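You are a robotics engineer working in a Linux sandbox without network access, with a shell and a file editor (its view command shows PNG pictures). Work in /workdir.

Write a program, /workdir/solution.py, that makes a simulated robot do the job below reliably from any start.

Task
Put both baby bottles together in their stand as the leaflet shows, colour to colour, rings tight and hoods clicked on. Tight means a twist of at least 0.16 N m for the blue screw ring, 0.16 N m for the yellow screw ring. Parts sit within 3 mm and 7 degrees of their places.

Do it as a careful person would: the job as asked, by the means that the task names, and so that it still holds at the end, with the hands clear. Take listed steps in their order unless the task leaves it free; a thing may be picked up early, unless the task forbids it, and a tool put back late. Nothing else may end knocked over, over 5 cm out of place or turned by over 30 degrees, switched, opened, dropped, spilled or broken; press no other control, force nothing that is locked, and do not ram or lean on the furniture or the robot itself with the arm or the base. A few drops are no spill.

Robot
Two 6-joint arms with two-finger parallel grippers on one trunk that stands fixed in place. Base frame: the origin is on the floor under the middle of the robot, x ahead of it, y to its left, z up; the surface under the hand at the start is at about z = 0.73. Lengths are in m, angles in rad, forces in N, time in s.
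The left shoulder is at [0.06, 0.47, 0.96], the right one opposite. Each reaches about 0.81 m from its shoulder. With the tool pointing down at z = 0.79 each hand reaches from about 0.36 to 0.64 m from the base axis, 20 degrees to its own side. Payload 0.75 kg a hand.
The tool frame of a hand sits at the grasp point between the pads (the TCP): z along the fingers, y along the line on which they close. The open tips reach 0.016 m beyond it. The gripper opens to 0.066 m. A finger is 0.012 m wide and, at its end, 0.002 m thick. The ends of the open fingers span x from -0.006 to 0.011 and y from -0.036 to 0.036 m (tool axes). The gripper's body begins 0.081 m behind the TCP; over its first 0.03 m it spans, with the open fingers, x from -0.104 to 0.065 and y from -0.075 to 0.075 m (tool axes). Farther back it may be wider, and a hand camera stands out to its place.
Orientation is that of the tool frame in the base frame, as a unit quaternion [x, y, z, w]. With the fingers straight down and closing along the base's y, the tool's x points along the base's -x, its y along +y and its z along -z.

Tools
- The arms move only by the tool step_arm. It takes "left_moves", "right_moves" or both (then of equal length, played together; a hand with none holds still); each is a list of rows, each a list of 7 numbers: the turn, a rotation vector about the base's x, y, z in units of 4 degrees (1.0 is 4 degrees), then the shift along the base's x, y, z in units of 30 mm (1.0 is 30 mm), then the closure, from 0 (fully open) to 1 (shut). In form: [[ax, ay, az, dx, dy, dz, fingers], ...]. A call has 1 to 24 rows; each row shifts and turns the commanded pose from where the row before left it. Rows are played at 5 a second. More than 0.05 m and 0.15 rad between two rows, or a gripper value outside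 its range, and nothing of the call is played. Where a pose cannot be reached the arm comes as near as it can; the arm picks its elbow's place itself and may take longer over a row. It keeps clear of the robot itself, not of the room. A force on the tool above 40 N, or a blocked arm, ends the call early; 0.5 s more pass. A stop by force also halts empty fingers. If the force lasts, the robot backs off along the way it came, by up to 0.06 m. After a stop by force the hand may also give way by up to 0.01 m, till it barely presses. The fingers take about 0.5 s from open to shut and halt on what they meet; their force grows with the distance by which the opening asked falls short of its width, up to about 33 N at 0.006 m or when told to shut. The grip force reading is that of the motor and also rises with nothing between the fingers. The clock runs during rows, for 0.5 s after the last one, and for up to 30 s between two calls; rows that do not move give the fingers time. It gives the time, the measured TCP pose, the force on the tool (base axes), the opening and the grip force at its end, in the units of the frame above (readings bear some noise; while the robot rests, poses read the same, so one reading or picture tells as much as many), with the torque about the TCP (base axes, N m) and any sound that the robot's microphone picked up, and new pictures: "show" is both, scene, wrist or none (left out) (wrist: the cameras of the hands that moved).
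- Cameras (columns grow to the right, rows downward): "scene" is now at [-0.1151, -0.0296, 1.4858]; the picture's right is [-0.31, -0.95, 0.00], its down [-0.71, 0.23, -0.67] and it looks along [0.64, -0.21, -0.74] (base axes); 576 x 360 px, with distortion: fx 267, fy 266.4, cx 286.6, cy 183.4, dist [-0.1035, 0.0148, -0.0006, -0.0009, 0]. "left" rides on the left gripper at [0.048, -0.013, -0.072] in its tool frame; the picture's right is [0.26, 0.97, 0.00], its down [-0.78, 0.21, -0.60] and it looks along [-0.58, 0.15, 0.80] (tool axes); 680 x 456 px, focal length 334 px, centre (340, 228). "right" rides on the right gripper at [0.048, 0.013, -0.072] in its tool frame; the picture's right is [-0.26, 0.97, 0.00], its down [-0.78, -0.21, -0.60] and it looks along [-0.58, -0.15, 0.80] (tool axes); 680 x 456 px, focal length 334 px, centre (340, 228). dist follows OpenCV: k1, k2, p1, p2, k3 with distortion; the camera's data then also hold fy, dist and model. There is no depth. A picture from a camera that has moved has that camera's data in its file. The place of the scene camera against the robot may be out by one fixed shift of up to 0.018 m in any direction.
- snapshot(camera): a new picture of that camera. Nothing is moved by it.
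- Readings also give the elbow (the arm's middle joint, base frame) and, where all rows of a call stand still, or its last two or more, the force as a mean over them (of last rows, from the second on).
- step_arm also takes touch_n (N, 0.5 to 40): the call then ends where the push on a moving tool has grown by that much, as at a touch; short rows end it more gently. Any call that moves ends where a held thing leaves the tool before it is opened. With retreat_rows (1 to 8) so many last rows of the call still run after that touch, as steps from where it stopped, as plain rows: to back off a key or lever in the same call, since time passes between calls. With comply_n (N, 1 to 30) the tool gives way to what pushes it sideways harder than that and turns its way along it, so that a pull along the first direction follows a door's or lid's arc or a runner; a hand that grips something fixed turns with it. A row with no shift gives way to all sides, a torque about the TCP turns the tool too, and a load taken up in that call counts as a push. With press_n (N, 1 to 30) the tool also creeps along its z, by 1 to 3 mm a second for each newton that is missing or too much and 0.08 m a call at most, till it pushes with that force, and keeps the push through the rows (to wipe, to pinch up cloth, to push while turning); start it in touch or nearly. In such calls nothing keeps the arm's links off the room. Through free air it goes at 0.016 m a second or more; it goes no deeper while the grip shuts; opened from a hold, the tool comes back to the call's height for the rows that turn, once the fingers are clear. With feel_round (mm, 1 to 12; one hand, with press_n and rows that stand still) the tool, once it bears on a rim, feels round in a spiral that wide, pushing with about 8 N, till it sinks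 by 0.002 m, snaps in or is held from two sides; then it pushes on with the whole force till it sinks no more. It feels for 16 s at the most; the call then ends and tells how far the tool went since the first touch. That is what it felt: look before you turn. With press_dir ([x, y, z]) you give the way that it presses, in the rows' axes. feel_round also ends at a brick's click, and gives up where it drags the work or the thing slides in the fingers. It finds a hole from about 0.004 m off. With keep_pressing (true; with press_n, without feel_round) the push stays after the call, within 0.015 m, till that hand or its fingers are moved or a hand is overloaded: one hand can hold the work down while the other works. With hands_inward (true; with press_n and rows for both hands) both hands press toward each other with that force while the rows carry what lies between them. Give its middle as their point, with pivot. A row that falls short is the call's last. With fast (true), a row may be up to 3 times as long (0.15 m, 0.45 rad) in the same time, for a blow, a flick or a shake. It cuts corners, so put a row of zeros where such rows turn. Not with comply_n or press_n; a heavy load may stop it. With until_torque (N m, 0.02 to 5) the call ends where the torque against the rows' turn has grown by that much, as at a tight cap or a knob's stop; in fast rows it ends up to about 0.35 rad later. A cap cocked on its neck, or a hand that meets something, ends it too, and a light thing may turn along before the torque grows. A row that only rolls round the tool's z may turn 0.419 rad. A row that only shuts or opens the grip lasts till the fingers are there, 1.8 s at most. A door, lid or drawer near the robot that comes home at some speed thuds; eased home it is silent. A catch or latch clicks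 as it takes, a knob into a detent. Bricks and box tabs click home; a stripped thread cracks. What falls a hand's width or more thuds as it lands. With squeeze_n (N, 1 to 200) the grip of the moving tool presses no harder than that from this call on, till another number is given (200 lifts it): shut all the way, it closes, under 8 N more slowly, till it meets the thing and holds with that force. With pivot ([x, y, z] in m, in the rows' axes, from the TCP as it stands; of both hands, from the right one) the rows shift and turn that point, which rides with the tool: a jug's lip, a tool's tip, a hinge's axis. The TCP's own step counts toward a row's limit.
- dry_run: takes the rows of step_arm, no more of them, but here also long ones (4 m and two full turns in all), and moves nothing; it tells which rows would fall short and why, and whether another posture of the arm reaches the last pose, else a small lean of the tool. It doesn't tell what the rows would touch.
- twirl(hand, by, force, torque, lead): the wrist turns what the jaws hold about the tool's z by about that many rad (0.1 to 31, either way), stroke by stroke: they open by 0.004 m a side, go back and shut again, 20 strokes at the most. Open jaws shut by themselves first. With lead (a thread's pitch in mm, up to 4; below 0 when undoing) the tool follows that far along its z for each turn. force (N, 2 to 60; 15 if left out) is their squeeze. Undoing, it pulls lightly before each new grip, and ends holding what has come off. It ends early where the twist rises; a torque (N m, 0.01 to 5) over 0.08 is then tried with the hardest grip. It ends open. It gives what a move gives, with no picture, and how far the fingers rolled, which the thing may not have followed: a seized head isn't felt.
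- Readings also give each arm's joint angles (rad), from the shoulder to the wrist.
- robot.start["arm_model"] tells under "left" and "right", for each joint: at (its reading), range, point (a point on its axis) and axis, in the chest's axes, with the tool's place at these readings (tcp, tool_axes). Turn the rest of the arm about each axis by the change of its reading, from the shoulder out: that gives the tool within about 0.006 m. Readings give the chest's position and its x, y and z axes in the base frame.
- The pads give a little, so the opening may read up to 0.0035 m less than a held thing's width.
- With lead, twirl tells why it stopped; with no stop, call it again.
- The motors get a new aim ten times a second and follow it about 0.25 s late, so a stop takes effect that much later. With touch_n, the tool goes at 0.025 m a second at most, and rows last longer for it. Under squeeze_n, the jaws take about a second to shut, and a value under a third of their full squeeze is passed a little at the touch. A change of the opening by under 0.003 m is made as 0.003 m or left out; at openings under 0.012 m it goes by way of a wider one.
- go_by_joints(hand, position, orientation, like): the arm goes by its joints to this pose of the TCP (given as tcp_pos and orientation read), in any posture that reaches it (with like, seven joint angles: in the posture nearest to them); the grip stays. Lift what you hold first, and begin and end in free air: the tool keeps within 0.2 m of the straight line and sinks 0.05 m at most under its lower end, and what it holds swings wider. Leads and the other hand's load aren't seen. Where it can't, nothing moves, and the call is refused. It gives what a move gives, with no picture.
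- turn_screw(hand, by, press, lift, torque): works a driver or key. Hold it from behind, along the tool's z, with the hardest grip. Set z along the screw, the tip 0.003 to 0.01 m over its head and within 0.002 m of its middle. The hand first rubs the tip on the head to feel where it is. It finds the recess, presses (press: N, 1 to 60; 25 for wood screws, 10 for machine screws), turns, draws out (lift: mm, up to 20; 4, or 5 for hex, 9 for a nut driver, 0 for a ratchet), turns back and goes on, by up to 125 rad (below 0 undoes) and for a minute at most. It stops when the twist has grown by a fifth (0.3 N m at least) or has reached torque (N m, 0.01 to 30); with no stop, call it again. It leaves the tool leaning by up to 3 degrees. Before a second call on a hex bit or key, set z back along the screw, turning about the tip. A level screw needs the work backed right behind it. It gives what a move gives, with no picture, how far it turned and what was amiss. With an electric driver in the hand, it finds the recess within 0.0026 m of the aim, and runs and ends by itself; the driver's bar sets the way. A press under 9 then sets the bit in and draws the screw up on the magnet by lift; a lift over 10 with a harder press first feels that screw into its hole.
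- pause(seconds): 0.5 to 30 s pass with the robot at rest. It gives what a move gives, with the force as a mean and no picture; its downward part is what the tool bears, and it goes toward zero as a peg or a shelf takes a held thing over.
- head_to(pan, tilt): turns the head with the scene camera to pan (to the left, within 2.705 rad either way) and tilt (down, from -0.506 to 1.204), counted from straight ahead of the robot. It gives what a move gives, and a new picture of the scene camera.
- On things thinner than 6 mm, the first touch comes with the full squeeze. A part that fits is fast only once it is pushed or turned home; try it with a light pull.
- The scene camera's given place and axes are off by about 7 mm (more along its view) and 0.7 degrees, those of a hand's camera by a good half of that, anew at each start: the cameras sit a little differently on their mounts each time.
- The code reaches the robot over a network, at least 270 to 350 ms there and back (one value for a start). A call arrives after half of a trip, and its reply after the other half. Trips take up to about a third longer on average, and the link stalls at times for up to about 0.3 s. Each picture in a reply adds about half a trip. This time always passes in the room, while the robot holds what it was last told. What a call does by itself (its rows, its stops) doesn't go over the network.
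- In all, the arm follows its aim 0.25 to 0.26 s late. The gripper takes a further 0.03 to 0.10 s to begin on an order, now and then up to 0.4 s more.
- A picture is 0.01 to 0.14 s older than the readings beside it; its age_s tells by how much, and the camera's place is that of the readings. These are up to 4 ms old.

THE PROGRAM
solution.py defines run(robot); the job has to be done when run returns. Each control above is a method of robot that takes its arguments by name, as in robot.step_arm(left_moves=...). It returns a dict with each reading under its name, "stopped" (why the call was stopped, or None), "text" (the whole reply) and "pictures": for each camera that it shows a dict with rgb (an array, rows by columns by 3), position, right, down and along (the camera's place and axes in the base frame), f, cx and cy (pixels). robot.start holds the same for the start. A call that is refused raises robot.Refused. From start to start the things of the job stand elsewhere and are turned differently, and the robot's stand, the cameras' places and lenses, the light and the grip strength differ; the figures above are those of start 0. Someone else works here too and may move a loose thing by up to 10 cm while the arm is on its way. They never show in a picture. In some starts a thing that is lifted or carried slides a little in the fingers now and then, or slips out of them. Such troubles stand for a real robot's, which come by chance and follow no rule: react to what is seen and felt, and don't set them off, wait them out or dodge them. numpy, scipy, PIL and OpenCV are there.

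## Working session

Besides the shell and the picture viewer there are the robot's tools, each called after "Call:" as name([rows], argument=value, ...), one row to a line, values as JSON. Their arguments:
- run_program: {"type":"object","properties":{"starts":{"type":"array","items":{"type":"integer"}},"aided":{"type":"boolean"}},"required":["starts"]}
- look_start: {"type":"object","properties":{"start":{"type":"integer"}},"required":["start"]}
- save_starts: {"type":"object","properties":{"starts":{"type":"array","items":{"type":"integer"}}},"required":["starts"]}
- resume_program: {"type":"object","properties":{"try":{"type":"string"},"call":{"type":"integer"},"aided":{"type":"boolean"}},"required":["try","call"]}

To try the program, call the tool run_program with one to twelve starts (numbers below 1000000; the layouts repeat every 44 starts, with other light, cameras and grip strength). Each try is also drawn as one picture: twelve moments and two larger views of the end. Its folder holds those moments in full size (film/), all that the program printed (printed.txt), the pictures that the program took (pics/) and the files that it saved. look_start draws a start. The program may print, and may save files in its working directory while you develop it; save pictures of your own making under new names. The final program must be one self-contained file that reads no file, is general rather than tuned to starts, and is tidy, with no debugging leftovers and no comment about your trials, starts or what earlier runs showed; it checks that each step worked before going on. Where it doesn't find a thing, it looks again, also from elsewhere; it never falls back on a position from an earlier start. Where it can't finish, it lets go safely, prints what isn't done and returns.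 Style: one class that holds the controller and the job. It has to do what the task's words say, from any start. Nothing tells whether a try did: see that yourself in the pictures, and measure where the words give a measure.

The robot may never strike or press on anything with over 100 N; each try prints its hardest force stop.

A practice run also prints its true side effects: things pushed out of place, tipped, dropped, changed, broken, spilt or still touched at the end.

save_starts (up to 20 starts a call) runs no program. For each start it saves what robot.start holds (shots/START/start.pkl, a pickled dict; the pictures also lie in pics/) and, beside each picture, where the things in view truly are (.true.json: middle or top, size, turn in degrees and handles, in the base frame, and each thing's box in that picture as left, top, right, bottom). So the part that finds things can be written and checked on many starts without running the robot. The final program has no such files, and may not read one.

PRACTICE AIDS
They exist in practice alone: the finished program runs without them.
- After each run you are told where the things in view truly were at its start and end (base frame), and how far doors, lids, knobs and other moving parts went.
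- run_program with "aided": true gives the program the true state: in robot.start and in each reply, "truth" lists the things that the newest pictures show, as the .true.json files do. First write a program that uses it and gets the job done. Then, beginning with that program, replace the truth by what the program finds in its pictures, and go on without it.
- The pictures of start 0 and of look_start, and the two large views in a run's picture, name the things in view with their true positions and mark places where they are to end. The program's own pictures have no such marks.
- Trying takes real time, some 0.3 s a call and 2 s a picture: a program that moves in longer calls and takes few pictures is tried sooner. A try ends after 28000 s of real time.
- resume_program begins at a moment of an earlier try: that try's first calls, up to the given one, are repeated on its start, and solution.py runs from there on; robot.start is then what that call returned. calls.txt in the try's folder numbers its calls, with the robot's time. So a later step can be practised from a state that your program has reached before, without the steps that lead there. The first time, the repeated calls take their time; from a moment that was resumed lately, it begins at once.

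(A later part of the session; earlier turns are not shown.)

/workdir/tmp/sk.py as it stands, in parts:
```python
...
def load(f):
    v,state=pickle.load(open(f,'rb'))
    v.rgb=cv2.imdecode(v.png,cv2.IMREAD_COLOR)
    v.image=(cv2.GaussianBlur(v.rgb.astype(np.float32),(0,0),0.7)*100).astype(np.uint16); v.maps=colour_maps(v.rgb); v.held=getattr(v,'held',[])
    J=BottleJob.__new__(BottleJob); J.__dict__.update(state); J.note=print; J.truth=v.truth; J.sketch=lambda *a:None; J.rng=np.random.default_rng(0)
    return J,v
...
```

```bash
cd /workdir; sed -n 250,318p dev/p3.py; cat tmp/ev2.py; cat dev/build.py; ls dev
```

```text
        for attempt in range(tries):
            if attempt:
                self.grip(hand, 0.0)
                pose = pose[0] + 0.0025 * np.sign(error) * axis, pose[1]
                self.settle(hand, pose, level=0.0016)
            error = self.grip(hand, 1.0, squeeze_n=hold.squeeze) - hold.width
            self.note(f"      gripped {error + hold.width:.4f} {self.reading[hand + '_finger_force']}")  #D
            if -0.008 < error < 0.002:
                return
            if error < -0.9 * hold.width:
                break
        raise RuntimeError(f"the {hand} hand's fingers didn't close on their part")

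    def pick(self, part, hand, grasp, hold):
        arm = self.arms[hand]
        height = highest(part) + 0.034 - compose((part.p, part.R), grasp)[0][2]
        self.travel(hand, raised(compose((part.p, part.R), grasp), height + 0.015))
        self.confirm_near(part, [self.hand_view(hand)])
        pose = compose((part.p, part.R), grasp)
        self.settle(hand, raised(pose, height), within=0.002)
        if not self.lower(hand, pose, height, 0.001, lag=0.009):
            raise RuntimeError(f"the {hand} hand met something over the {part.name}")
        self.close_on(hand, hold, pose, part.R[:, 2], 3 if part.kind == "teat" else 1)
        arm.load, arm.hold, arm.taken_at, arm.origin = part, hold, grasp[0][2], (part.p, part.R)
        arm.grasp = (self.tool(hand)[0] - part.p) @ part.R * [1, 0, 1], grasp[1]
        self.rise(hand, 0.025)
        self.inspect(hand)
        self.check_hold(hand)

    def set_down(self, hand, frame):
        pose = compose(frame, self.arms[hand].grasp)
        self.settle(hand, raised(pose, 0.025), within=0.004)
        self.lower(hand, pose, 0.025, 0.003)
        self.let_go(hand)

    def set_aside(self, hand, frame):
        part = self.arms[hand].load
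        self.travel(hand, raised(compose(frame, self.arms[hand].grasp), 0.05))
        self.inspect(hand)
        self.set_down(hand, frame)
        part.p, part.R = frame

    def unload(self, hand):
        """Sets the held part down by feel, on the nearest good spot or else where it came from."""
        arm = self.arms[hand]
        choices = [(99, arm.origin)]
        for spot in self.spots(arm.load, True):
            (cost,), (frame,) = self.efforts([self.held_grip(hand)], spot, self.others(arm.load))
            choices.append((cost + 2 * tilt_of(spot[1]) + 3 * np.linalg.norm(spot[0] - self.tool(hand)[0]), frame))
        frame = min(choices, key=lambda choice: choice[0])[1]
        self.travel(hand, raised(compose(frame, arm.grasp), 0.04))
        self.set_down(hand, frame)

    def deliver(self, hand, colour, axes):
        """Lines the held part up over its seat, by eye, and lets it go once it has sunk into it.

        Where it meets the rim it is lifted and tried again, a little along the camera's sight, which is judged least well."""
        arm = self.arms[hand]
        part, kind, self.sounds, aside = arm.load, PARTS[arm.load.kind], "", 0

        def pose(height):
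            return compose((self.seat(part, colour) + aside + height * UP, axes), arm.grasp)

        def lined_up(height, within, tilt):
            miss = part.p - self.seat(part, colour) - aside - height * UP
            self.note(f"      lined up {height} {np.round(miss * 1000, 1)} tilt {tilt_of(part.R):.3f} {self.true_offset(part, colour)}")  #D
            return np.linalg.norm(miss[:2]) < within and abs(miss[2]) < 0.0033 and tilt_of(part.R) < tilt

        def hover(height, within):
import sys; sys.path.insert(0,'dev'); sys.path.insert(0,'tmp')
from sk import *
import job, re
out=[]
for run in sys.argv[2:]:
    try: txt=open(run+'/notes.txt').read()
    except: continue
    L=txt.splitlines()
    helds=sorted(glob.glob(f'{run}/dbg/0*_held.pkl'))
    idx=[i for i,l in enumerate(L) if l.startswith('      held ')]
    if len(idx)!=len(helds): print(run,'skip',len(idx),len(helds)); continue
    for i,f in zip(idx,helds):
        if i+3>=len(L) or 'lined up 0.013' not in L[i+2] or 'lower 2' not in L[i+3]: continue
        g=f.replace('held','stand'); J,v=load(g); J0,_=load(f); hand=v.hand; part=J0.arms[hand].load
        if not v.truth: continue
        miss=np.array([float(x) for x in re.search(r'miss \[(.*?)\]',L[i+3])[1].split()])
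        est=np.array([float(x) for x in re.search(r'0.013 \[(.*?)\]',L[i+2])[1].split()])
        col=part.colour
        a=job._true(J0,'ring',col,0); b=job._true(J0,'bottle',col,0); t=job._true(J0,'teat','tan',part.p)
        if not(a and b and t): continue
        o=unit((part.p-SHOULDER[hand])*[1,1,0]); w=np.cross(UP,o); A=np.array([o,w])
        T=J0.tool(hand,v.q)[1]; y=unit(T[:,1]*[1,1,0]); x=np.cross(y,UP)
        rb=A@(np.array(a['centre'])-b['centre'])*1000; tb=A@(np.array(t['centre'])-b['centre'])*1000
        stack=J0.stacks[col]; teat=make_thing('teat','tan',stack.p+.1058*UP); J0.things=[part]
        set_prior(teat,[.003,.003,.0001],.002); sh,=J0.fit([v],[teat],spans=(12,8,5,3,2))
        rt=A@(part.p-teat.p)*1000; tilt=A@part.R[:,2]
        ok=miss[2]>-3.2
        out.append(dict(ok=ok,rb=rb,tb=tb,rt=rt,tilt=tilt,miss=A@miss,mz=miss[2],x=A@x,dz=(part.p[2]-stack.p[2])*1000-120,est=A@est,run=run,f=f))
        print(run[5:],f[-13:-9],hand[0],'OK ' if ok else 'blk',f'ring-bottle {rb.round(1)} teat-bottle {tb.round(1)} ring-teat {(rb-tb).round(1)} seen {rt.round(1)} {sh:.2f} tilt {np.degrees(tilt).round(1)} drift {(-A@miss).round(1)} head {(A@x).round(1)}',flush=True)
pickle.dump(out,open(sys.argv[1],'wb'))
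import sys, re, os
d='/workdir/dev/'
parts=[open(d+f).read() for f in ('p1.py','p2.py','p3.py') if os.path.exists(d+f)]
s=''.join(parts)
open(d+'job.py','w').write(s+'\n\n'+open(d+'dbg2.py').read())
clean=''.join(l for l in s.splitlines(True) if not l.rstrip().endswith('#D'))
open(d+'clean.py','w').write(clean)
if len(sys.argv)>1:
    if sys.argv[1]=='clean': open('/workdir/solution.py','w').write(clean)
    else: open('/workdir/solution.py','w').write(open(d+'job.py').read()+(open(d+sys.argv[1]).read() if sys.argv[1]!='debug' else ''))
__pycache__
ba.py
base.py
build.py
clean.py
core.py
dbg.py
dbg2.py
exp.py
job.py
kin.py
mont.py
p1.py
p2.py
p3.py
r_dry.py
r_h.py
r_h2.py
r_h3.py
r_h4.py
r_h5.py
r_j.py
r_k.py
r_m.py
r_n.py
r_o.py
r_survey.py
r_x.py
r_y.py
r_z.py
r_z1.py
refit.py
vis.py
```

```bash
cd /workdir; ls tmp/*.pkl; cat tmp/sk.py; cat dev/dbg2.py; grep -n "teat" runs/059_start17/notes.txt | head -50
```

```text
tmp/cal.pkl
tmp/cal_010_start1.pkl
tmp/cal_012_start13.pkl
tmp/ev2.pkl
tmp/ev_a.pkl
tmp/ev_b.pkl
import sys; sys.path.insert(0,'dev')
from job import *
from mont import mont
import glob
def load(f):
    v,state=pickle.load(open(f,'rb'))
    v.rgb=cv2.imdecode(v.png,cv2.IMREAD_COLOR)
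    v.image=(cv2.GaussianBlur(v.rgb.astype(np.float32),(0,0),0.7)*100).astype(np.uint16); v.maps=colour_maps(v.rgb); v.held=getattr(v,'held',[])
    J=BottleJob.__new__(BottleJob); J.__dict__.update(state); J.note=print; J.truth=v.truth; J.sketch=lambda *a:None; J.rng=np.random.default_rng(0)
    return J,v
def draw(v,things,s=1,gain=1.3,only=None):
    im=np.clip(cv2.resize(v.rgb[...,::-1],None,fx=s,fy=s,interpolation=cv2.INTER_CUBIC)*gain,0,255).astype(np.uint8)
    for t in only or things:
        l=outline(v,t,things)
        for p,k in zip((l.pixels+.5)*s-.5,l.edge): cv2.circle(im,tuple(np.round(p*8).astype(int)),8,[(0,0,255),(0,255,0),(255,0,255)][k],-1,shift=3)
    return im
def files(run,calls):
    return [f for f in sorted(glob.glob(f'runs/{run}/dbg/0*.pkl')) if int(f.split('/')[-1][:4]) in calls]
if __name__=='__main__':
    fs=files(sys.argv[1],eval(sys.argv[2])); ims=[]
    for f in fs:
        J,v=load(f); ims.append(draw(v,J.things))
    cols=int(sys.argv[3]) if len(sys.argv)>3 else 2
    mont(ims,cols=cols,scale=float(sys.argv[4]) if len(sys.argv)>4 else 1.0,gain=1.0,labels=[f.split('/')[-1] for f in fs])
import pickle, time, os, copy
np.set_printoptions(linewidth=200, suppress=True, legacy="1.25")
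TRUE_NAME={'bottle':'baby bottle','ring':'screw ring','hood':'bottle hood','teat':'bottle teat','stand':'bottle stand','board':'draining board'}
def _note(self, text):
    with open("notes.txt", "a") as f: print(text, file=f)
    if text.startswith("=="): self.fails = 0
    if text.startswith("  !!"):
        self.fails = getattr(self, "fails", 0) + 1
        if self.fails >= 4: raise SystemExit
def _log(self, hand):
    self.calls = getattr(self, "calls", 0) + 1
    r = self.reading
    if "out of reach" in r["text"]: self.note("   ! " + r["text"][:400])
    if r["stopped"] or "heard" in r["text"]:
        self.note(f"   ! t={r['t']} call {self.calls} {r['stopped']} {[l for l in r['text'].splitlines() if l.startswith('heard')]}")
def _keep(self, view, rgb):
    if view.hand is None: self.calls = getattr(self, "calls", 0) + 1
    view.png = cv2.imencode(".png", rgb, [cv2.IMWRITE_PNG_COMPRESSION, 1])[1]
    view.truth = self.reading.get("truth"); view.t = self.reading.get("t"); view.call = self.calls
    self.truth = view.truth
def _slim(v): return SimpleNamespace(**{k: x for k, x in vars(v).items() if k not in ("image", "maps")})
def _dump_survey(self, scene, views):
    pickle.dump((_slim(scene), [_slim(v) for v in views]), open("survey.pkl", "wb"))
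    if getattr(self, "only_survey", False): raise SystemExit
def _true(self, kind, colour, p):
    c = [x for x in self.truth or [] if x['name'].endswith(TRUE_NAME[kind]) and (kind in ('teat','stand','board') or x['name'].startswith(colour))]
    return min(c, key=lambda x: np.linalg.norm(np.array(x['centre']) - p)) if c else None
def _true_offset(self, part, colour):
    a = _true(self, part.kind, part.colour, middle_of(part))
    b = _true(self, 'stand' if part.kind == 'bottle' else 'bottle', colour, part.p)
    if not (a and b): return ''
    at = about_z(np.radians(b['yaw'] + 90)) @ SOCKET_AT[colour] if part.kind == 'bottle' else 0
    return f"TRUE d {np.round((np.array(a['centre']) - b['centre'] - at)[:2] * 1000, 1)} z {a['foot_top_z'][0]} tilt {a['tilt']} mine z {part.p[2]:.4f}"
def _true_ring(self, colour):
    a, b, s = _true(self, 'ring', colour, 0), _true(self, 'bottle', colour, 0), _true(self, 'stand', colour, 0)
    return f"TRUE z {a['foot_top_z'][0]} rel {(a['yaw'] - b['yaw']) % 360:.0f} bottle {b['yaw']} {b['centre']} stand yaw {s and s['yaw']}" if a and b else ''
def _sketch(self, view, tag, part=None):
    os.makedirs("dbg", exist_ok=True)
    state = {k: v for k, v in vars(self).items() if k in ("things", "arms", "stand", "stacks", "loose", "board")}
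    pickle.dump((_slim(view), state), open(f"dbg/{view.call:04d}_{tag}.pkl", "wb"))
def _checkpoint(self, steps):
    if hasattr(self, "resume_steps"):
        del steps[:len(steps) - self.__dict__.pop("resume_steps")]
    self.calls = getattr(self, "calls", 0)
    self.note(f"== {steps[0][0]}  call {self.calls} t={self.reading['t']} cpu {time.process_time():.0f}")
    os.makedirs("dbg", exist_ok=True)
    pickle.dump({k: v for k, v in vars(self).items() if k not in ("robot", "reading")} | {"resume_steps": len(steps)}, open(f"dbg/cp_{self.calls}.pkl", "wb"))
    if len(steps) <= getattr(self, "stop_at", 0): raise SystemExit
for _n in ("note", "log", "keep", "dump_survey", "true_offset", "true_ring", "sketch", "checkpoint"):
    setattr(BottleJob, _n, globals()["_" + _n])
def resume(robot, path, stop_at=0):
    J = BottleJob(robot); J.__dict__.update(pickle.load(open(path, "rb"))); J.stop_at = stop_at
    try: J.run()
    except SystemExit: pass
def run(robot):
    try: BottleJob(robot).run()
    except SystemExit: print("debug stop")
7:      guess tan teat 0.90 [ 0.372 -0.024  0.74 ] 0.00
8:      guess tan teat 0.68 [0.501 0.117 0.74 ] 0.00
17:calibrate green board 0.95 white stand 0.94 blue bottle 0.93 yellow bottle 0.95 tan teat 0.91 tan teat 0.90 blue ring 0.91 yellow ring 0.86 blue hood 0.99 yellow hood 0.98
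18:calibrate green board 0.95 white stand 0.94 blue bottle 0.93 yellow bottle 0.95 tan teat 0.92 tan teat 0.89 blue ring 0.90 yellow ring 0.86 blue hood 0.99 yellow hood 0.98
22:      confirm tan teat (109, 136)
23:      confirm tan teat (94, 146)
48:      confirm tan teat (110, 136)
49:      confirm tan teat (105, 146)
89:      confirm tan teat (109, 136)
90:      confirm tan teat (91, 146)
127:== put the teat for the blue socket in place  call 151 t=384.2 cpu 34
128:      confirm tan teat (114, 136)
129:      confirm tan teat (103, 146)
135:   plan tan teat->blue left lean 0.60 low 0.0135 cost 0.58+0.39 from [0.493 0.103 0.741] to [ 0.505 -0.001  0.854] tilt 0.00 early False
136:      near tan teat 0.94 moved [-0.8  1.2  0.5]
145:   plan tan teat->blue left lean 0.63 low 0.0135 cost 0.00+0.41 from [0.487 0.107 0.75 ] to [ 0.505 -0.001  0.854] tilt 0.00 early False
166:== put the teat for the yellow socket in place  call 190 t=480.0 cpu 38
167:      confirm tan teat (112, 136)
173:   plan tan teat->yellow right lean 0.20 low 0.0135 cost 0.05+0.10 from [ 0.368 -0.037  0.74 ] to [ 0.509 -0.11   0.854] tilt 0.00 early False
174:      near tan teat 0.95 moved [-0.1 -0.3 -0. ]
183:   plan tan teat->yellow right lean 0.19 low 0.0135 cost 0.00+0.09 from [ 0.364 -0.044  0.75 ] to [ 0.509 -0.11   0.854] tilt 0.00 early False
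```

```bash
cd /workdir; cat > tmp/ev3.py <<'E'
import pickle, numpy as np
np.set_printoptions(precision=1,suppress=True,linewidth=200)
o=pickle.load(open('tmp/ev2.pkl','rb'))
for d in o:
    print(d['run'][5:],d['f'][-13:-9],'OK ' if d['ok'] else 'blk','rb',d['rb'],'tb',d['tb'],'rt_true',d['rb']-d['tb'],'seen',d['rt'],'est',d['est'],'drift',-d['miss'],'head',d['x'],'tilt',np.degrees(d['tilt']), 'dz %.1f'%d['dz'])
T=np.array([d['rb']-d['tb'] for d in o]); S=np.array([d['rt'] for d in o]); E=np.array([d['est'] for d in o]); RB=np.array([d['rb'] for d in o]); TB=np.array([d['tb'] for d in o])
print('seen err',(S-T).mean(0),(S-T).std(0)); print('est err',(E-RB).mean(0),(E-RB).std(0)); print('tb',TB.mean(0),TB.std(0))
E
python3 tmp/ev3.py
```

```text
037_start0 0295 blk rb [1.4 0.1] tb [-0.7  0.7] rt_true [ 2.2 -0.6] seen [ 0.8 -1.2] est [-0.3 -0.4] drift [ 1.5 -0.1] head [1. 0.] tilt [1.2 0.2] dz 0.5
037_start0 0302 OK  rb [1.4 0.1] tb [-0.1  1.4] rt_true [ 1.5 -1.3] seen [-0.3 -0.4] est [0.1 0. ] drift [-0.  -0.6] head [1. 0.] tilt [1.  0.2] dz 0.9
037_start0 0414 blk rb [0. 0.] tb [-0.8  0.5] rt_true [ 0.8 -0.5] seen [ 0.  -0.8] est [ 0.  -0.1] drift [ 1.4 -0.3] head [ 1. -0.] tilt [ 0.4 -0. ] dz -0.1
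037_start0 0420 blk rb [0. 0.] tb [-0.8  0.5] rt_true [ 0.8 -0.5] seen [-0.7 -0.3] est [-0.5  0.1] drift [ 1.2 -0.6] head [ 1. -0.] tilt [ 0.5 -0.2] dz -0.1
037_start0 0425 OK  rb [ 2.2 -0.2] tb [-0.8  0.5] rt_true [ 3.1 -0.8] seen [ 1.1 -0.9] est [ 0.1 -0.4] drift [-0.2 -0.7] head [ 1. -0.] tilt [ 1.8 -0.4] dz -1.0
037_start20 0234 blk rb [0. 0.] tb [-0.6  0.8] rt_true [ 0.6 -0.8] seen [ 0.2 -0.9] est [ 0.5 -0.2] drift [2.1 0.4] head [1.  0.1] tilt [0.7 0.1] dz 0.2
037_start20 0248 OK  rb [0. 0.] tb [0.2 1.4] rt_true [-0.2 -1.4] seen [-0.1 -1.3] est [ 0.1 -0.5] drift [1.3 0.4] head [1.  0.1] tilt [-0.1  0.3] dz 0.1
037_start20 0368 blk rb [0. 0.] tb [0.  1.4] rt_true [-0.  -1.4] seen [ 0.3 -0.9] est [-0.6  0.2] drift [1.4 0.1] head [ 1. -0.] tilt [ 0.  -0.2] dz 1.0
037_start20 0377 OK  rb [-1.4  1.5] tb [-0.7  0.7] rt_true [-0.7  0.7] seen [-1.9  0.8] est [-0.3  0.6] drift [0.4 0.3] head [ 1. -0.] tilt [-0.5 -0.3] dz -1.3
037_start41 0277 blk rb [ 0.7 -0.7] tb [-0.7  0.7] rt_true [ 1.4 -1.4] seen [-0.2 -1. ] est [-0.5 -0.2] drift [ 1.8 -0.3] head [ 1. -0.] tilt [ 0.9 -0.4] dz -0.0
037_start41 0291 blk rb [ 0.7 -0.7] tb [-0.7  0.7] rt_true [ 1.4 -1.4] seen [-1.6 -0.5] est [-0.2  0.4] drift [1.8 0. ] head [ 1. -0.] tilt [ 0.4 -0.4] dz -0.5
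037_start41 0305 OK  rb [ 0.7 -0.7] tb [-0.7 -0.7] rt_true [ 1.4 -0. ] seen [ 0.4 -0.5] est [-0.6 -0.1] drift [ 1.2 -0.2] head [ 1. -0.] tilt [ 1.9 -0. ] dz -3.7
037_start41 0417 OK  rb [-0.6 -0.8] tb [-0.8  0.6] rt_true [ 0.2 -1.4] seen [-1.2 -0.4] est [-0.8 -0.3] drift [ 0.7 -0. ] head [ 1.  -0.1] tilt [0.2 0.2] dz -0.5
037_start7 0329 blk rb [0. 0.] tb [-0.7  0.7] rt_true [ 0.7 -0.7] seen [-1.1 -0.4] est [-0.6  0.3] drift [2.  0.4] head [1. 0.] tilt [0.2 0. ] dz 1.6
037_start7 0335 OK  rb [0. 0.] tb [-0.7  0.7] rt_true [ 0.7 -0.7] seen [-1.  -1.5] est [-0.3 -0.8] drift [ 0.8 -0.2] head [1.  0.1] tilt [2.6 0.2] dz 1.1
037_start7 0462 blk rb [0.7 0.7] tb [-0.7  0.7] rt_true [ 1.4 -0. ] seen [ 0.9 -0.6] est [0.2 0.1] drift [ 2.3 -0.3] head [ 1. -0.] tilt [ 0.6 -0.5] dz 0.6
037_start7 0466 blk rb [ 0.7 -0.7] tb [-1.4  0. ] rt_true [ 2.1 -0.7] seen [ 0.7 -1. ] est [ 0.4 -0.7] drift [ 2.1 -0.3] head [ 1. -0.] tilt [ 0.4 -0.4] dz -0.5
037_start7 0472 OK  rb [ 1.4 -0. ] tb [0. 0.] rt_true [ 1.4 -0. ] seen [ 0.1 -0.1] est [-0.6  0.6] drift [ 0.5 -0.4] head [ 1. -0.] tilt [ 2.2 -0.7] dz 1.8
038_start21 0228 blk rb [0. 0.] tb [-0.6  0.8] rt_true [ 0.6 -0.8] seen [ 0.  -0.2] est [-0.  -0.1] drift [ 2.4 -0.3] head [ 1.  -0.1] tilt [ 0.4 -0.4] dz -0.4
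038_start21 0235 OK  rb [0. 0.] tb [0. 0.] rt_true [0. 0.] seen [ 0.8 -0.2] est [0.7 0.3] drift [0.3 0.1] head [ 1.  -0.1] tilt [ 0.1 -0.4] dz 0.2
038_start27 0238 OK  rb [2.2 0.4] tb [-0.6  0.8] rt_true [ 2.8 -0.4] seen [-0.3  0.5] est [-0.1  0.3] drift [ 0.8 -1.3] head [-0.9  0.4] tilt [ 1.3 -0.6] dz -1.2
038_start27 0360 OK  rb [ 0.7 -0.7] tb [ 0.7 -0.7] rt_true [0. 0.] seen [-1.   0.5] est [-0.4  0.3] drift [0.9 0.2] head [ 1. -0.] tilt [0.7 0.3] dz -2.0
038_start34 0268 OK  rb [-0.7 -0.7] tb [-0.7  0.7] rt_true [ 0.1 -1.4] seen [ 0.3 -0.9] est [-0.1 -0.9] drift [-0.9 -2.3] head [ 0. -1.] tilt [ 0.  -0.4] dz 0.7
038_start34 0377 blk rb [-0.5 -0.8] tb [-0.8  0.5] rt_true [ 0.3 -1.4] seen [ 0.3 -1.3] est [-0.2 -0.3] drift [ 1.4 -0.1] head [ 1. -0.] tilt [-0.3 -0. ] dz -0.8
038_start34 0388 OK  rb [ 0.8 -0.5] tb [-0.8  0.5] rt_true [ 1.7 -1.1] seen [-1.3 -0.6] est [ 0.4 -0.6] drift [ 1.5 -0.4] head [ 1. -0.] tilt [0.1 0. ] dz -0.5
038_start38 0248 blk rb [ 0.7 -0.7] tb [-0.7  0.7] rt_true [ 1.4 -1.4] seen [ 1.  -0.5] est [-0.6 -0.3] drift [ 2.1 -0.3] head [ 1. -0.] tilt [0.5 0.1] dz 0.1
038_start38 0257 OK  rb [-1.4  0. ] tb [-1.4  0. ] rt_true [0. 0.] seen [0.1 0.7] est [-0.1  0.8] drift [ 0.4 -0.1] head [ 1. -0.] tilt [ 0.7 -0.2] dz 1.1
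038_start38 0622 OK  rb [-0.6 -0.8] tb [-0.6 -0.8] rt_true [0. 0.] seen [-3.   0.4] est [ 0.  -0.1] drift [-1.1  0.2] head [ 1.  -0.1] tilt [-0.8  0.6] dz -0.1
038_start42 0252 OK  rb [-0.6  0.8] tb [-0.6  0.8] rt_true [0. 0.] seen [-2.6  1.7] est [0.2 0.2] drift [1.  0.2] head [ 1.  -0.2] tilt [ 0.  -0.2] dz -0.5
038_start42 0367 blk rb [1.4 0.3] tb [-0.8  0.5] rt_true [ 2.2 -0.2] seen [ 2.  -0.4] est [1.3 0.4] drift [ 1.9 -0. ] head [1.  0.2] tilt [0.  0.1] dz 1.0
038_start9 0327 blk rb [0.7 0.7] tb [0.  1.4] rt_true [ 0.7 -0.7] seen [-1.1 -0.7] est [-0.1  0.4] drift [1.2 0.2] head [ 1. -0.] tilt [-0.1  0.2] dz -2.3
038_start9 0344 OK  rb [ 0.7 -0.7] tb [-0.7  0.7] rt_true [ 1.4 -1.4] seen [ 0.7 -1.3] est [ 1.2 -0.1] drift [0.  0.3] head [ 1. -0.] tilt [-0.4  0.5] dz -0.1
038_start9 0503 blk rb [1.4 0.1] tb [-0.7  0.7] rt_true [ 2.1 -0.6] seen [-2.4 -0.4] est [0.6 0.5] drift [1.6 0.4] head [1. 0.] tilt [-0.8 -0.1] dz 1.5
038_start9 0519 blk rb [-1.4 -0.1] tb [0. 0.] rt_true [-1.4 -0.1] seen [-2.8 -1. ] est [-1.2 -0.8] drift [ 0.9 -1. ] head [1. 0.] tilt [-1.  -0.4] dz -3.1
038_start9 0525 blk rb [ 0.7 -0.7] tb [0. 0.] rt_true [ 0.7 -0.7] seen [ 0.1 -0.6] est [-0.4 -0.1] drift [ 2.  -0.3] head [1. 0.] tilt [ 0.2 -0.3] dz -1.6
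038_start9 0539 blk rb [-0.7 -0.7] tb [-0.7  0.7] rt_true [ 0.1 -1.4] seen [-0.3 -1.1] est [ 0.5 -0.3] drift [ 1.1 -0.6] head [1. 0.] tilt [-0.6 -0.3] dz -1.5
038_start9 0575 blk rb [0. 0.] tb [-0.7  0.7] rt_true [ 0.7 -0.7] seen [-1.4 -0.6] est [-0.5 -0.2] drift [ 2.3 -0.3] head [1. 0.] tilt [ 0.5 -0.3] dz 2.2
045_start21 0227 blk rb [2.2 0.5] tb [-0.6  0.8] rt_true [ 2.8 -0.3] seen [-0.3  0.8] est [0.8 0.1] drift [ 2.4 -0.4] head [-0.9  0.4] tilt [-0.4 -0.1] dz 2.0
045_start21 0241 OK  rb [-0.6  0.8] tb [0. 0.] rt_true [-0.6  0.8] seen [-0.3  0.2] est [-0.3  0. ] drift [ 0.5 -0.3] head [-0.9  0.4] tilt [-0.3 -0.2] dz -0.3
045_start21 0260 OK  rb [0. 0.] tb [0. 0.] rt_true [0. 0.] seen [ 0.  -1.8] est [0.7 0.3] drift [ 1.2 -0.6] head [-0.9  0.4] tilt [-1.1  0.1] dz 2.4
045_start21 0393 blk rb [0.7 0.7] tb [-0.7  0.7] rt_true [ 1.4 -0. ] seen [-0.1  0.1] est [-0.1  0.2] drift [2.3 0.7] head [ 1. -0.] tilt [0.6 0.2] dz -0.0
045_start28 0243 OK  rb [-0.8 -0.7] tb [-0.7  0.8] rt_true [-0.1 -1.4] seen [ 0.5 -1.6] est [-0.4 -0.6] drift [ 0.2 -0.7] head [ 1.  -0.1] tilt [0.7 0.2] dz 0.7
045_start28 0389 OK  rb [0. 0.] tb [-0.8  0.7] rt_true [ 0.8 -0.7] seen [-1.1 -0.1] est [ 0.1 -0.1] drift [-1.1 -1.1] head [1.  0.1] tilt [-0.8 -0.4] dz -0.3
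045_start38 0287 OK  rb [ 1.4 -0. ] tb [-0.7  0.7] rt_true [ 2.1 -0.7] seen [ 1.8 -0.8] est [ 1.4 -0. ] drift [-0.1  0.3] head [ 1. -0.] tilt [0. 0.] dz 0.0
045_start38 0503 blk rb [0. 0.] tb [-0.8  0.6] rt_true [ 0.8 -0.6] seen [-1.2 -0.5] est [-0.5  0.1] drift [1.9 0.2] head [ 1.  -0.1] tilt [-0.1  0.3] dz -1.5
045_start38 0513 blk rb [ 0.2 -1.4] tb [-0.8  0.6] rt_true [ 1. -2.] seen [-0.7 -0.9] est [-0.6 -0.3] drift [2.  0.3] head [ 1.  -0.1] tilt [0.3 0.1] dz -0.5
045_start38 0518 blk rb [ 1.6 -1.2] tb [-0.8  0.6] rt_true [ 2.4 -1.8] seen [ 0.8 -0.8] est [-0.2 -0.5] drift [ 1.8 -0.3] head [ 1.  -0.1] tilt [ 2.2 -0.3] dz -0.8
045_start38 0524 OK  rb [-0.8  0.6] tb [-1.4 -0.2] rt_true [0.6 0.8] seen [-0.9  1.6] est [-0.   0.8] drift [0.3 0.3] head [ 1.  -0.1] tilt [-0.6 -0.3] dz 1.5
045_start9 0311 OK  rb [0.7 0.7] tb [0.7 0.7] rt_true [0. 0.] seen [-0.6 -0.2] est [-0.8  0.3] drift [-0. -0.] head [ 1. -0.] tilt [0.5 0.1] dz 0.5
045_start9 0439 OK  rb [1.4 0. ] tb [-0.7  0.7] rt_true [ 2.1 -0.6] seen [-1.2 -1. ] est [0.3 0.3] drift [ 0.2 -0.1] head [1. 0.] tilt [-0.6 -0.2] dz -1.7
058_start28 0241 blk rb [0. 0.] tb [-0.7  0.8] rt_true [ 0.7 -0.8] seen [ 0.7 -0.6] est [0.1 0.3] drift [2.2 0.3] head [ 1.  -0.1] tilt [0.1 0.4] dz 0.8
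058_start28 0256 blk rb [ 0.7 -0.8] tb [0. 0.] rt_true [ 0.7 -0.8] seen [ 0.8 -1.3] est [ 0.3 -0.5] drift [ 3.  -0.4] head [ 1.  -0.1] tilt [0.3 0.3] dz -0.9
058_start28 0270 blk rb [ 0.7 -0.8] tb [-1.3  1.5] rt_true [ 2.  -2.3] seen [ 1.7 -2.3] est [-0.7 -0.6] drift [ 2.1 -0.7] head [ 1.  -0.1] tilt [0.5 0.1] dz 0.3
058_start28 0280 OK  rb [0. 0.] tb [-0.7  0.8] rt_true [ 0.7 -0.8] seen [-0.9 -0.8] est [-0.2  0.1] drift [-0.6 -0.4] head [ 1.  -0.1] tilt [0.3 0.1] dz 0.6
058_start28 0435 OK  rb [0.7 0.8] tb [0. 0.] rt_true [0.7 0.8] seen [-0.8  0.5] est [0.2 0.1] drift [0.4 0.3] head [1.  0.1] tilt [-0.3  0.1] dz 0.2
058_start9 0336 OK  rb [0.7 0.7] tb [0.7 0.7] rt_true [0. 0.] seen [ 1.1 -0.3] est [-0.4  0.3] drift [0.8 0.1] head [ 1. -0.] tilt [0.1 0. ] dz 1.1
059_start17 0258 blk rb [-0.  -1.4] tb [-1.4  0. ] rt_true [ 1.4 -1.4] seen [-2.   0.4] est [ 0.1 -0.7] drift [ 2.1 -2.2] head [-0.9  0.5] tilt [ 0.2 -0.6] dz -0.1
059_start17 0267 blk rb [0. 0.] tb [-0.7  0.7] rt_true [ 0.7 -0.7] seen [ 0.8 -0. ] est [-0.4 -0.1] drift [ 2.2 -2.5] head [-0.9  0.5] tilt [ 1.4 -0.5] dz 0.0
059_start17 0274 blk rb [0.  1.4] tb [-0.7  0.7] rt_true [0.7 0.7] seen [-0.6  0.8] est [-0.1 -0.1] drift [ 2.4 -0.9] head [-0.9  0.5] tilt [ 0.1 -0.1] dz 1.1
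059_start17 0280 OK  rb [-0.7 -0.7] tb [-0.7 -0.7] rt_true [0. 0.] seen [-1.8 -1. ] est [-0.1  0. ] drift [ 1.  -3.7] head [-0.9  0.5] tilt [ 2.3 -1.1] dz 1.4
059_start21 0236 OK  rb [0. 0.] tb [ 0.6 -0.8] rt_true [-0.6  0.8] seen [-0.1 -0.2] est [-0.3 -0.3] drift [ 0.1 -0.4] head [-0.9  0.4] tilt [ 0.2 -0.5] dz 2.1
059_start21 0635 blk rb [0. 0.] tb [-0.7  0.7] rt_true [ 0.7 -0.7] seen [-0.  -0.5] est [-0.4 -0.3] drift [ 2.1 -0.2] head [ 1. -0.] tilt [0.4 0.1] dz 0.3
059_start21 0639 blk rb [ 1.4 -0. ] tb [0. 0.] rt_true [ 1.4 -0. ] seen [ 0.7 -0.3] est [ 0.8 -0.1] drift [2.1 0.1] head [ 1. -0.] tilt [0.3 0.1] dz 0.4
059_start21 0644 blk rb [ 2.1 -0.7] tb [-0.7  0.7] rt_true [ 2.8 -1.4] seen [ 1.2 -1.2] est [-0.1 -0.8] drift [ 1.8 -0. ] head [ 1. -0.] tilt [0.9 0.1] dz 0.3
059_start21 0651 OK  rb [-0.7  0.7] tb [0. 0.] rt_true [-0.7  0.7] seen [-2.3  0.5] est [-0.7  0.3] drift [0.7 0.3] head [ 1. -0.] tilt [ 1.7 -0.3] dz -0.6
059_start9 0289 blk rb [0.7 0.7] tb [-0.7  0.7] rt_true [ 1.4 -0. ] seen [-0.5 -0.8] est [-0.5 -0.2] drift [ 1.8 -0.7] head [ 1. -0.] tilt [ 0.4 -0.1] dz -1.0
059_start9 0299 OK  rb [0.  1.4] tb [-0.7  0.7] rt_true [0.7 0.7] seen [-0.6  0.3] est [0.1 0.6] drift [0.3 0.4] head [ 1. -0.] tilt [-0.1  0.3] dz -1.3
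059_start9 0512 OK  rb [0. 0.] tb [ 0.7 -0.7] rt_true [-0.7  0.7] seen [-1.6  1. ] est [-0.6  0.4] drift [0.1 0.4] head [1. 0.] tilt [ 0.4 -0. ] dz 0.2
seen err [-1.2  0.1] [1.1 0.6]
est err [-0.4  0. ] [0.8 0.5]
tb [-0.5  0.5] [0.5 0.5]
```

```bash
cd /workdir; grep -n "lined up 0 " runs/059_start17/notes.txt; awk '/put the ring for the blue/{f=1} f' runs/059_start17/notes.txt | sed -n 18,75p | cut -c1-200; echo; grep -h "lined up 0 " runs/0{37,38,45,58,59}*/notes.txt | grep "z 0.8[45]" | grep -v "mine z 0.7" | cut -c1-150 | awk '{print}' | sort -k7 | tail -120
```

```text
84:      lined up 0 [-0.2 -1.1  0.7] tilt 0.003 TRUE d [ 0. -1.] z 0.748 tilt 0 mine z 0.7484
124:      lined up 0 [1.4 0.4 0.8] tilt 0.006 TRUE d [1. 0.] z 0.748 tilt 0 mine z 0.7484
161:      lined up 0 [ 0.6 -0.5  0.2] tilt 0.020 TRUE d [1. 0.] z 0.854 tilt 0 mine z 0.8541
198:      lined up 0 [2.6 1.5 4.1] tilt 0.190 TRUE d [ 1. -2.] z 0.853 tilt 10 mine z 0.8585
211:      lined up 0 [ 1.  -0.6  2.4] tilt 0.047 TRUE d [ 0. -1.] z 0.853 tilt 2 mine z 0.8564
275:      lined up 0 [ 4.3 -1.7  3.4] tilt 0.020 TRUE d [-2. -1.] z 0.854 tilt 2 mine z 0.8584
      held 0.96 w 0.0538 foot [-4.5  0.4 16.5] -> [-4.3  0.4 16.3] axis [ 0.558  0.002 -0.83 ] -> [ 0.552  0.003 -0.834]
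      held 0.87 w 0.0538 foot [-4.3  0.4 16.3] -> [-4.4  0.3 16.3] axis [ 0.552  0.003 -0.834] -> [ 0.557  0.004 -0.83 ]
      stand 0.76 True moved [-1.  -0.6 -0.2] yaw 0.8
      settle 0 miss [ 1.5 -2.  -0.4] 0.011
      held 0.89 w 0.0538 foot [-4.4  0.3 16.3] -> [-4.4  0.3 16.3] axis [ 0.557  0.004 -0.83 ] -> [ 0.557  0.004 -0.831]
      stand 0.78 True moved [ 0.2 -0.   0.1] yaw 0.9
      settle 0 miss [ 1.  -2.3 -1.7] 0.012
      settle 1 miss [-0.5  0.6  0.7] 0.011
      settle 2 miss [-0.4  0.1 -0.3] 0.011
      held 0.94 w 0.0538 foot [-4.4  0.3 16.3] -> [-4.4  0.2 16.3] axis [ 0.557  0.004 -0.831] -> [ 0.565  0.004 -0.825]
      stand 0.75 True moved [ 0. -0. -0.] yaw 0.9
      lined up 0.013 [ 0.6 -0.4  0.1] tilt 0.011 TRUE d [ 1. -1.] z 0.865 tilt 1 mine z 0.8677
      lower 2 miss [-3.1 -0.  -6.8] F [-0.3, 1.6, 6.8] w 0.0538
      settle 0 miss [-0.5 -0.3  0.9] 0.014
      held 0.91 w 0.0538 foot [-4.4  0.2 16.3] -> [-4.6  0.1 15.9] axis [ 0.565  0.004 -0.825] -> [ 0.598  0.004 -0.801]
      stand 0.85 True moved [-0.6  0.1  0.9] yaw 1.3
      lined up 0.013 [ 0.9 -0.5 -2.1] tilt 0.039 TRUE d [ 0. -1.] z 0.863 tilt 3 mine z 0.8666
      settle 0 miss [-1.5  0.4 -0.9] 0.015
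      settle 1 miss [0.8 0.4 0.5] 0.004
      settle 2 miss [1.7 0.1 1.4] 0.006
      settle 3 miss [-0.   0.1 -0.4] 0.003
      held 0.95 w 0.0538 foot [-4.6  0.1 15.9] -> [-4.8  0.2 15.7] axis [ 0.598  0.004 -0.801] -> [ 0.617  0.003 -0.787]
      stand 0.70 True moved [ 0.1 -0.2 -0.3] yaw 1.3
      lined up 0.013 [-0.2 -0.3  0.3] tilt 0.026 TRUE d [0. 0.] z 0.866 tilt 1 mine z 0.8687
      lower 2 miss [-3.3  0.1 -6.4] F [0.5, 1.0, 6.3] w 0.0538
      settle 0 miss [ 0.3 -0.3 -0.9] 0.005
      held 0.97 w 0.0538 foot [-4.8  0.2 15.7] -> [-5.1  0.2 15.5] axis [ 0.617  0.003 -0.787] -> [ 0.645  0.003 -0.764]
      stand 0.82 True moved [ 0.1  0.7 -0.1] yaw 1.1
      lined up 0.013 [-1.  -0.6  0.6] tilt 0.038 TRUE d [-3. -1.] z 0.866 tilt 2 mine z 0.8689
      settle 0 miss [ 0.7 -0.2  0.7] 0.002
      settle 1 miss [-0.2 -0.3 -1.6] 0.003
      held 0.99 w 0.0538 foot [-5.1  0.2 15.5] -> [-5.2  0.2 15.6] axis [ 0.645  0.003 -0.764] -> [ 0.646  0.004 -0.763]
      stand 0.64 True moved [ 0.2  0.2 -0.3] yaw 1.0
      lined up 0.013 [ 0.  -0.1  1.4] tilt 0.003 TRUE d [-1.  1.] z 0.868 tilt 0 mine z 0.8694
      lower 2 miss [-2.3 -1.1 -6.9] F [0.4, 1.9, 7.4] w 0.0538
      settle 0 miss [1.2 0.5 3.4] 0.008
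      settle 1 miss [-0.6 -0.4 -0.9] 0.006
      settle 2 miss [-0.1 -0.1 -0.6] 0.006
      held 0.83 w 0.0538 foot [-5.2  0.2 15.6] -> [-4.6  0.3 14.6] axis [ 0.646  0.004 -0.763] -> [ 0.676  0.005 -0.737]
      stand 0.46 False moved [0.4 1.  0.2] yaw -0.4
      lined up 0.013 [-0.1 -0.1  1.4] tilt 0.044 TRUE d [ 0. -1.] z 0.867 tilt 0 mine z 0.8694
      lower 2 miss [-3.4  1.8 -1.4] F [-0.4, 0.1, 3.4] w 0.0538
      lowered miss [-4.2  1.5 -3.4] F [1.5, 0.8, 5.7] w 0.0538
      held 0.80 w 0.0538 foot [-4.6  0.3 14.6] -> [-4.7  0.5 14.4] axis [ 0.676  0.005 -0.737] -> [ 0.694  0.005 -0.72 ]
      lined up 0 [ 4.3 -1.7  3.4] tilt 0.020 TRUE d [-2. -1.] z 0.854 tilt 2 mine z 0.8584
  !! the blue ring didn't go into its seat t=723.2 calls=285
  !! the right hand was held up on its way t=729.1 calls=286
  !! the right hand was held up on its way t=732.0 calls=287
  !! the right hand was held up on its way t=734.0 calls=288

      lined up 0 [ 0.6 -1.  -0.1] tilt 0.014 TRUE d [0. 0.] z 0.855 tilt 1 mine z 0.8549
      lined up 0 [ 0.7 -0.  -0.2] tilt 0.023 TRUE d [1. 0.] z 0.854 tilt 0 mine z 0.8543
      lined up 0 [ 1.  -1.4  0. ] tilt 0.008 TRUE d [0. 0.] z 0.855 tilt 0 mine z 0.8554
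      lined up 0 [ 1.8 -1.8  0. ] tilt 0.025 TRUE d [ 1. -1.] z 0.855 tilt 1 mine z 0.8561
      lined up 0 [ 0.8 -0.1  0.1] tilt 0.034 TRUE d [1. 0.] z 0.854 tilt 0 mine z 0.8545
      lined up 0 [ 1.1 -0.5  0.1] tilt 0.044 TRUE d [1. 1.] z 0.854 tilt 1 mine z 0.8549
      lined up 0 [ 0.5 -1.6  0.2] tilt 0.013 TRUE d [ 0. -1.] z 0.854 tilt 0 mine z 0.8545
      lined up 0 [ 0.4 -0.5  0.2] tilt 0.017 TRUE d [0. 0.] z 0.855 tilt 0 mine z 0.8557
      lined up 0 [ 0.6 -0.5  0.2] tilt 0.020 TRUE d [1. 0.] z 0.854 tilt 0 mine z 0.8541
      lined up 0 [ 0.1 -0.8  0.2] tilt 0.033 TRUE d [1. 0.] z 0.854 tilt 0 mine z 0.8547
      lined up 0 [ 0.7 -0.8  0.3] tilt 0.003 TRUE d [1. 0.] z 0.855 tilt 1 mine z 0.8554
      lined up 0 [ 0.6 -1.9  0.3] tilt 0.023 TRUE d [ 1. -1.] z 0.854 tilt 0 mine z 0.8543
      lined up 0 [ 0.2 -0.1  0.3] tilt 0.030 TRUE d [1. 0.] z 0.854 tilt 0 mine z 0.8540
      lined up 0 [ 0.8 -0.4  0.4] tilt 0.029 TRUE d [ 1. -1.] z 0.854 tilt 0 mine z 0.8543
      lined up 0 [ 0.9 -0.2  0.6] tilt 0.003 TRUE d [-1.  1.] z 0.854 tilt 1 mine z 0.8546
      lined up 0 [ 0.6 -0.6  0.6] tilt 0.014 TRUE d [0. 0.] z 0.855 tilt 1 mine z 0.8559
      lined up 0 [ 1.  -0.3  0.7] tilt 0.009 TRUE d [0. 1.] z 0.855 tilt 0 mine z 0.8561
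      lined up 0 [ 0.3 -0.5  0.9] tilt 0.009 TRUE d [ 1. -1.] z 0.854 tilt 1 mine z 0.8554
      lined up 0 [ 0.5 -0.5  0.9] tilt 0.012 TRUE d [1. 0.] z 0.855 tilt 1 mine z 0.8560
      lined up 0 [ 0.5 -0.1  1.5] tilt 0.001 TRUE d [1. 0.] z 0.855 tilt 1 mine z 0.8557
      lined up 0 [ 1.  -0.6  2.4] tilt 0.047 TRUE d [ 0. -1.] z 0.853 tilt 2 mine z 0.8564
      lined up 0 [ 1.3 -0.1  2.8] tilt 0.121 TRUE d [3. 1.] z 0.853 tilt 8 mine z 0.8581
      lined up 0 [ 2.3 -3.3  3. ] tilt 0.113 TRUE d [-1.  0.] z 0.854 tilt 8 mine z 0.8573
      lined up 0 [ 4.3 -1.7  3.4] tilt 0.020 TRUE d [-2. -1.] z 0.854 tilt 2 mine z 0.8584
      lined up 0 [ 2.  -1.9  3.4] tilt 0.117 TRUE d [-1.  1.] z 0.854 tilt 9 mine z 0.8569
      lined up 0 [ 2.1 -2.3  3.6] tilt 0.065 TRUE d [ 0. -1.] z 0.854 tilt 8 mine z 0.8571
      lined up 0 [ 1.9 -4.6  4.2] tilt 0.185 TRUE d [1. 0.] z 0.852 tilt 11 mine z 0.8584
      lined up 0 [ 0.2  0.3 -0. ] tilt 0.006 TRUE d [1. 0.] z 0.855 tilt 0 mine z 0.8558
      lined up 0 [ 1.8  1.4 -0. ] tilt 0.011 TRUE d [3. 0.] z 0.854 tilt 1 mine z 0.8545
      lined up 0 [ 1.7 -1.7 -0. ] tilt 0.033 TRUE d [ 1. -1.] z 0.854 tilt 1 mine z 0.8541
      lined up 0 [ 0.3  0.3 -0.2] tilt 0.014 TRUE d [0. 0.] z 0.855 tilt 0 mine z 0.8554
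      lined up 0 [ 1.1 -0.3 -0.2] tilt 0.019 TRUE d [ 1. -1.] z 0.854 tilt 0 mine z 0.8541
      lined up 0 [ 0.3 -0.5 -0.3] tilt 0.017 TRUE d [0. 0.] z 0.855 tilt 0 mine z 0.8549
      lined up 0 [ 0.1 -0.4 -0.3] tilt 0.025 TRUE d [0. 0.] z 0.854 tilt 0 mine z 0.8541
      lined up 0 [ 0.5  0.2 -0.4] tilt 0.020 TRUE d [0. 0.] z 0.855 tilt 0 mine z 0.8559
      lined up 0 [ 0.5  0.4 -0.6] tilt 0.014 TRUE d [0. 0.] z 0.855 tilt 0 mine z 0.8552
      lined up 0 [ 0.4 -0.9 -0.7] tilt 0.022 TRUE d [ 0. -1.] z 0.854 tilt 1 mine z 0.8545
      lined up 0 [ 2.   2.2 -3.2] tilt 0.050 TRUE d [1. 0.] z 0.853 tilt 1 mine z 0.8515
      lined up 0 [1.3 1.  2. ] tilt 0.018 TRUE d [0. 0.] z 0.855 tilt 0 mine z 0.8572
      lined up 0 [1.3 0.3 0.9] tilt 0.001 TRUE d [1. 0.] z 0.854 tilt 0 mine z 0.8553
      lined up 0 [2.2 0.6 0.1] tilt 0.001 TRUE d [1. 1.] z 0.855 tilt 1 mine z 0.8560
      lined up 0 [-0.2  0.2  0.5] tilt 0.004 TRUE d [ 0. -1.] z 0.855 tilt 1 mine z 0.8556
      lined up 0 [0.  0.3 0.2] tilt 0.004 TRUE d [1. 0.] z 0.855 tilt 1 mine z 0.8555
      lined up 0 [1.1 1.1 0.2] tilt 0.004 TRUE d [1. 0.] z 0.855 tilt 1 mine z 0.8555
      lined up 0 [1.4 2.  0.9] tilt 0.004 TRUE d [1. 2.] z 0.854 tilt 1 mine z 0.8546
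      lined up 0 [0.5 0.2 1.4] tilt 0.006 TRUE d [1. 1.] z 0.854 tilt 1 mine z 0.8554
      lined up 0 [0.9 1.2 0.1] tilt 0.006 TRUE d [1. 1.] z 0.855 tilt 1 mine z 0.8553
      lined up 0 [0.3 0.1 0.2] tilt 0.007 TRUE d [1. 0.] z 0.854 tilt 0 mine z 0.8546
      lined up 0 [0.9 0.7 0.5] tilt 0.008 TRUE d [0. 0.] z 0.855 tilt 0 mine z 0.8556
      lined up 0 [0.9 0.7 1.1] tilt 0.008 TRUE d [1. 1.] z 0.854 tilt 1 mine z 0.8550
      lined up 0 [0.2 0.6 0.4] tilt 0.009 TRUE d [0. 1.] z 0.855 tilt 0 mine z 0.8556
      lined up 0 [0.8 1.3 0.3] tilt 0.009 TRUE d [1. 0.] z 0.855 tilt 1 mine z 0.8559
      lined up 0 [0.9 0.5 0.6] tilt 0.010 TRUE d [1. 0.] z 0.855 tilt 1 mine z 0.8558
      lined up 0 [-0.6 -0.9  1.4] tilt 0.014 TRUE d [ 1. -1.] z 0.854 tilt 1 mine z 0.8556
      lined up 0 [0.3 0.7 0.2] tilt 0.014 TRUE d [1. 0.] z 0.855 tilt 1 mine z 0.8560
      lined up 0 [2.6 2.6 3.2] tilt 0.014 TRUE d [1. 0.] z 0.855 tilt 1 mine z 0.8575
      lined up 0 [0.5 0.7 0.9] tilt 0.014 TRUE d [1. 1.] z 0.855 tilt 2 mine z 0.8562
      lined up 0 [0.8 0.  1.7] tilt 0.015 TRUE d [1. 0.] z 0.854 tilt 1 mine z 0.8548
      lined up 0 [1.4 0.5 0.4] tilt 0.017 TRUE d [2. 1.] z 0.854 tilt 0 mine z 0.8543
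      lined up 0 [-0.4  0.   0.2] tilt 0.019 TRUE d [0. 0.] z 0.855 tilt 0 mine z 0.8556
      lined up 0 [-0.3 -0.3  0.2] tilt 0.020 TRUE d [0. 0.] z 0.854 tilt 0 mine z 0.8541
      lined up 0 [0.5 0.5 0.6] tilt 0.020 TRUE d [1. 1.] z 0.854 tilt 0 mine z 0.8543
      lined up 0 [1.5 1.  1.1] tilt 0.020 TRUE d [2. 1.] z 0.855 tilt 2 mine z 0.8558
      lined up 0 [2.2 0.8 1.1] tilt 0.023 TRUE d [1. 1.] z 0.855 tilt 2 mine z 0.8563
      lined up 0 [-1.1  0.5 -0.5] tilt 0.024 TRUE d [-1.  0.] z 0.854 tilt 1 mine z 0.8537
      lined up 0 [-0.3 -1.  -0.3] tilt 0.024 TRUE d [0. 0.] z 0.854 tilt 1 mine z 0.8537
      lined up 0 [1.4 0.1 0.1] tilt 0.027 TRUE d [2. 0.] z 0.854 tilt 0 mine z 0.8546
      lined up 0 [1.8 1.3 3.6] tilt 0.028 TRUE d [0. 0.] z 0.855 tilt 0 mine z 0.8573
      lined up 0 [0.2 1.1 0.1] tilt 0.030 TRUE d [1. 2.] z 0.854 tilt 0 mine z 0.8544
      lined up 0 [0.8 0.8 0.7] tilt 0.033 TRUE d [0. 0.] z 0.854 tilt 1 mine z 0.8546
      lined up 0 [-0.4  0.7 -0.2] tilt 0.034 TRUE d [1. 1.] z 0.854 tilt 0 mine z 0.8539
      lined up 0 [-0.1  0.   0.2] tilt 0.044 TRUE d [1. 0.] z 0.854 tilt 0 mine z 0.8547
      lined up 0 [-0.  -0.5  1.2] tilt 0.049 TRUE d [ 0. -1.] z 0.854 tilt 4 mine z 0.8572
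      lined up 0 [-0.3 -1.1  0.3] tilt 0.051 TRUE d [ 0. -1.] z 0.854 tilt 0 mine z 0.8548
      lined up 0 [-0.9 -0.3  0.4] tilt 0.054 TRUE d [ 0. -1.] z 0.854 tilt 1 mine z 0.8549
      lined up 0 [-1.1  0.9  0.5] tilt 0.056 TRUE d [0. 0.] z 0.854 tilt 1 mine z 0.8541
      lined up 0 [1.3 0.9 1.5] tilt 0.064 TRUE d [1. 1.] z 0.853 tilt 4 mine z 0.8564
      lined up 0 [1.6 1.6 2.2] tilt 0.088 TRUE d [1. 2.] z 0.853 tilt 6 mine z 0.8572
      lined up 0 [1.7 0.7 2.3] tilt 0.096 TRUE d [1. 1.] z 0.854 tilt 5 mine z 0.8571
      lined up 0 [3.  3.5 2.9] tilt 0.106 TRUE d [0. 0.] z 0.853 tilt 8 mine z 0.8573
      lined up 0 [0.9 0.4 3.3] tilt 0.119 TRUE d [2. 1.] z 0.854 tilt 7 mine z 0.8590
      lined up 0 [3.  2.1 4.5] tilt 0.129 TRUE d [1. 0.] z 0.854 tilt 7 mine z 0.8588
      lined up 0 [2.2 1.1 7.1] tilt 0.140 TRUE d [0. 0.] z 0.854 tilt 7 mine z 0.8610
      lined up 0 [4.5 3.5 5.5] tilt 0.143 TRUE d [1. 0.] z 0.854 tilt 7 mine z 0.8588
      lined up 0 [2.6 1.5 4.1] tilt 0.190 TRUE d [ 1. -2.] z 0.853 tilt 10 mine z 0.8585
```

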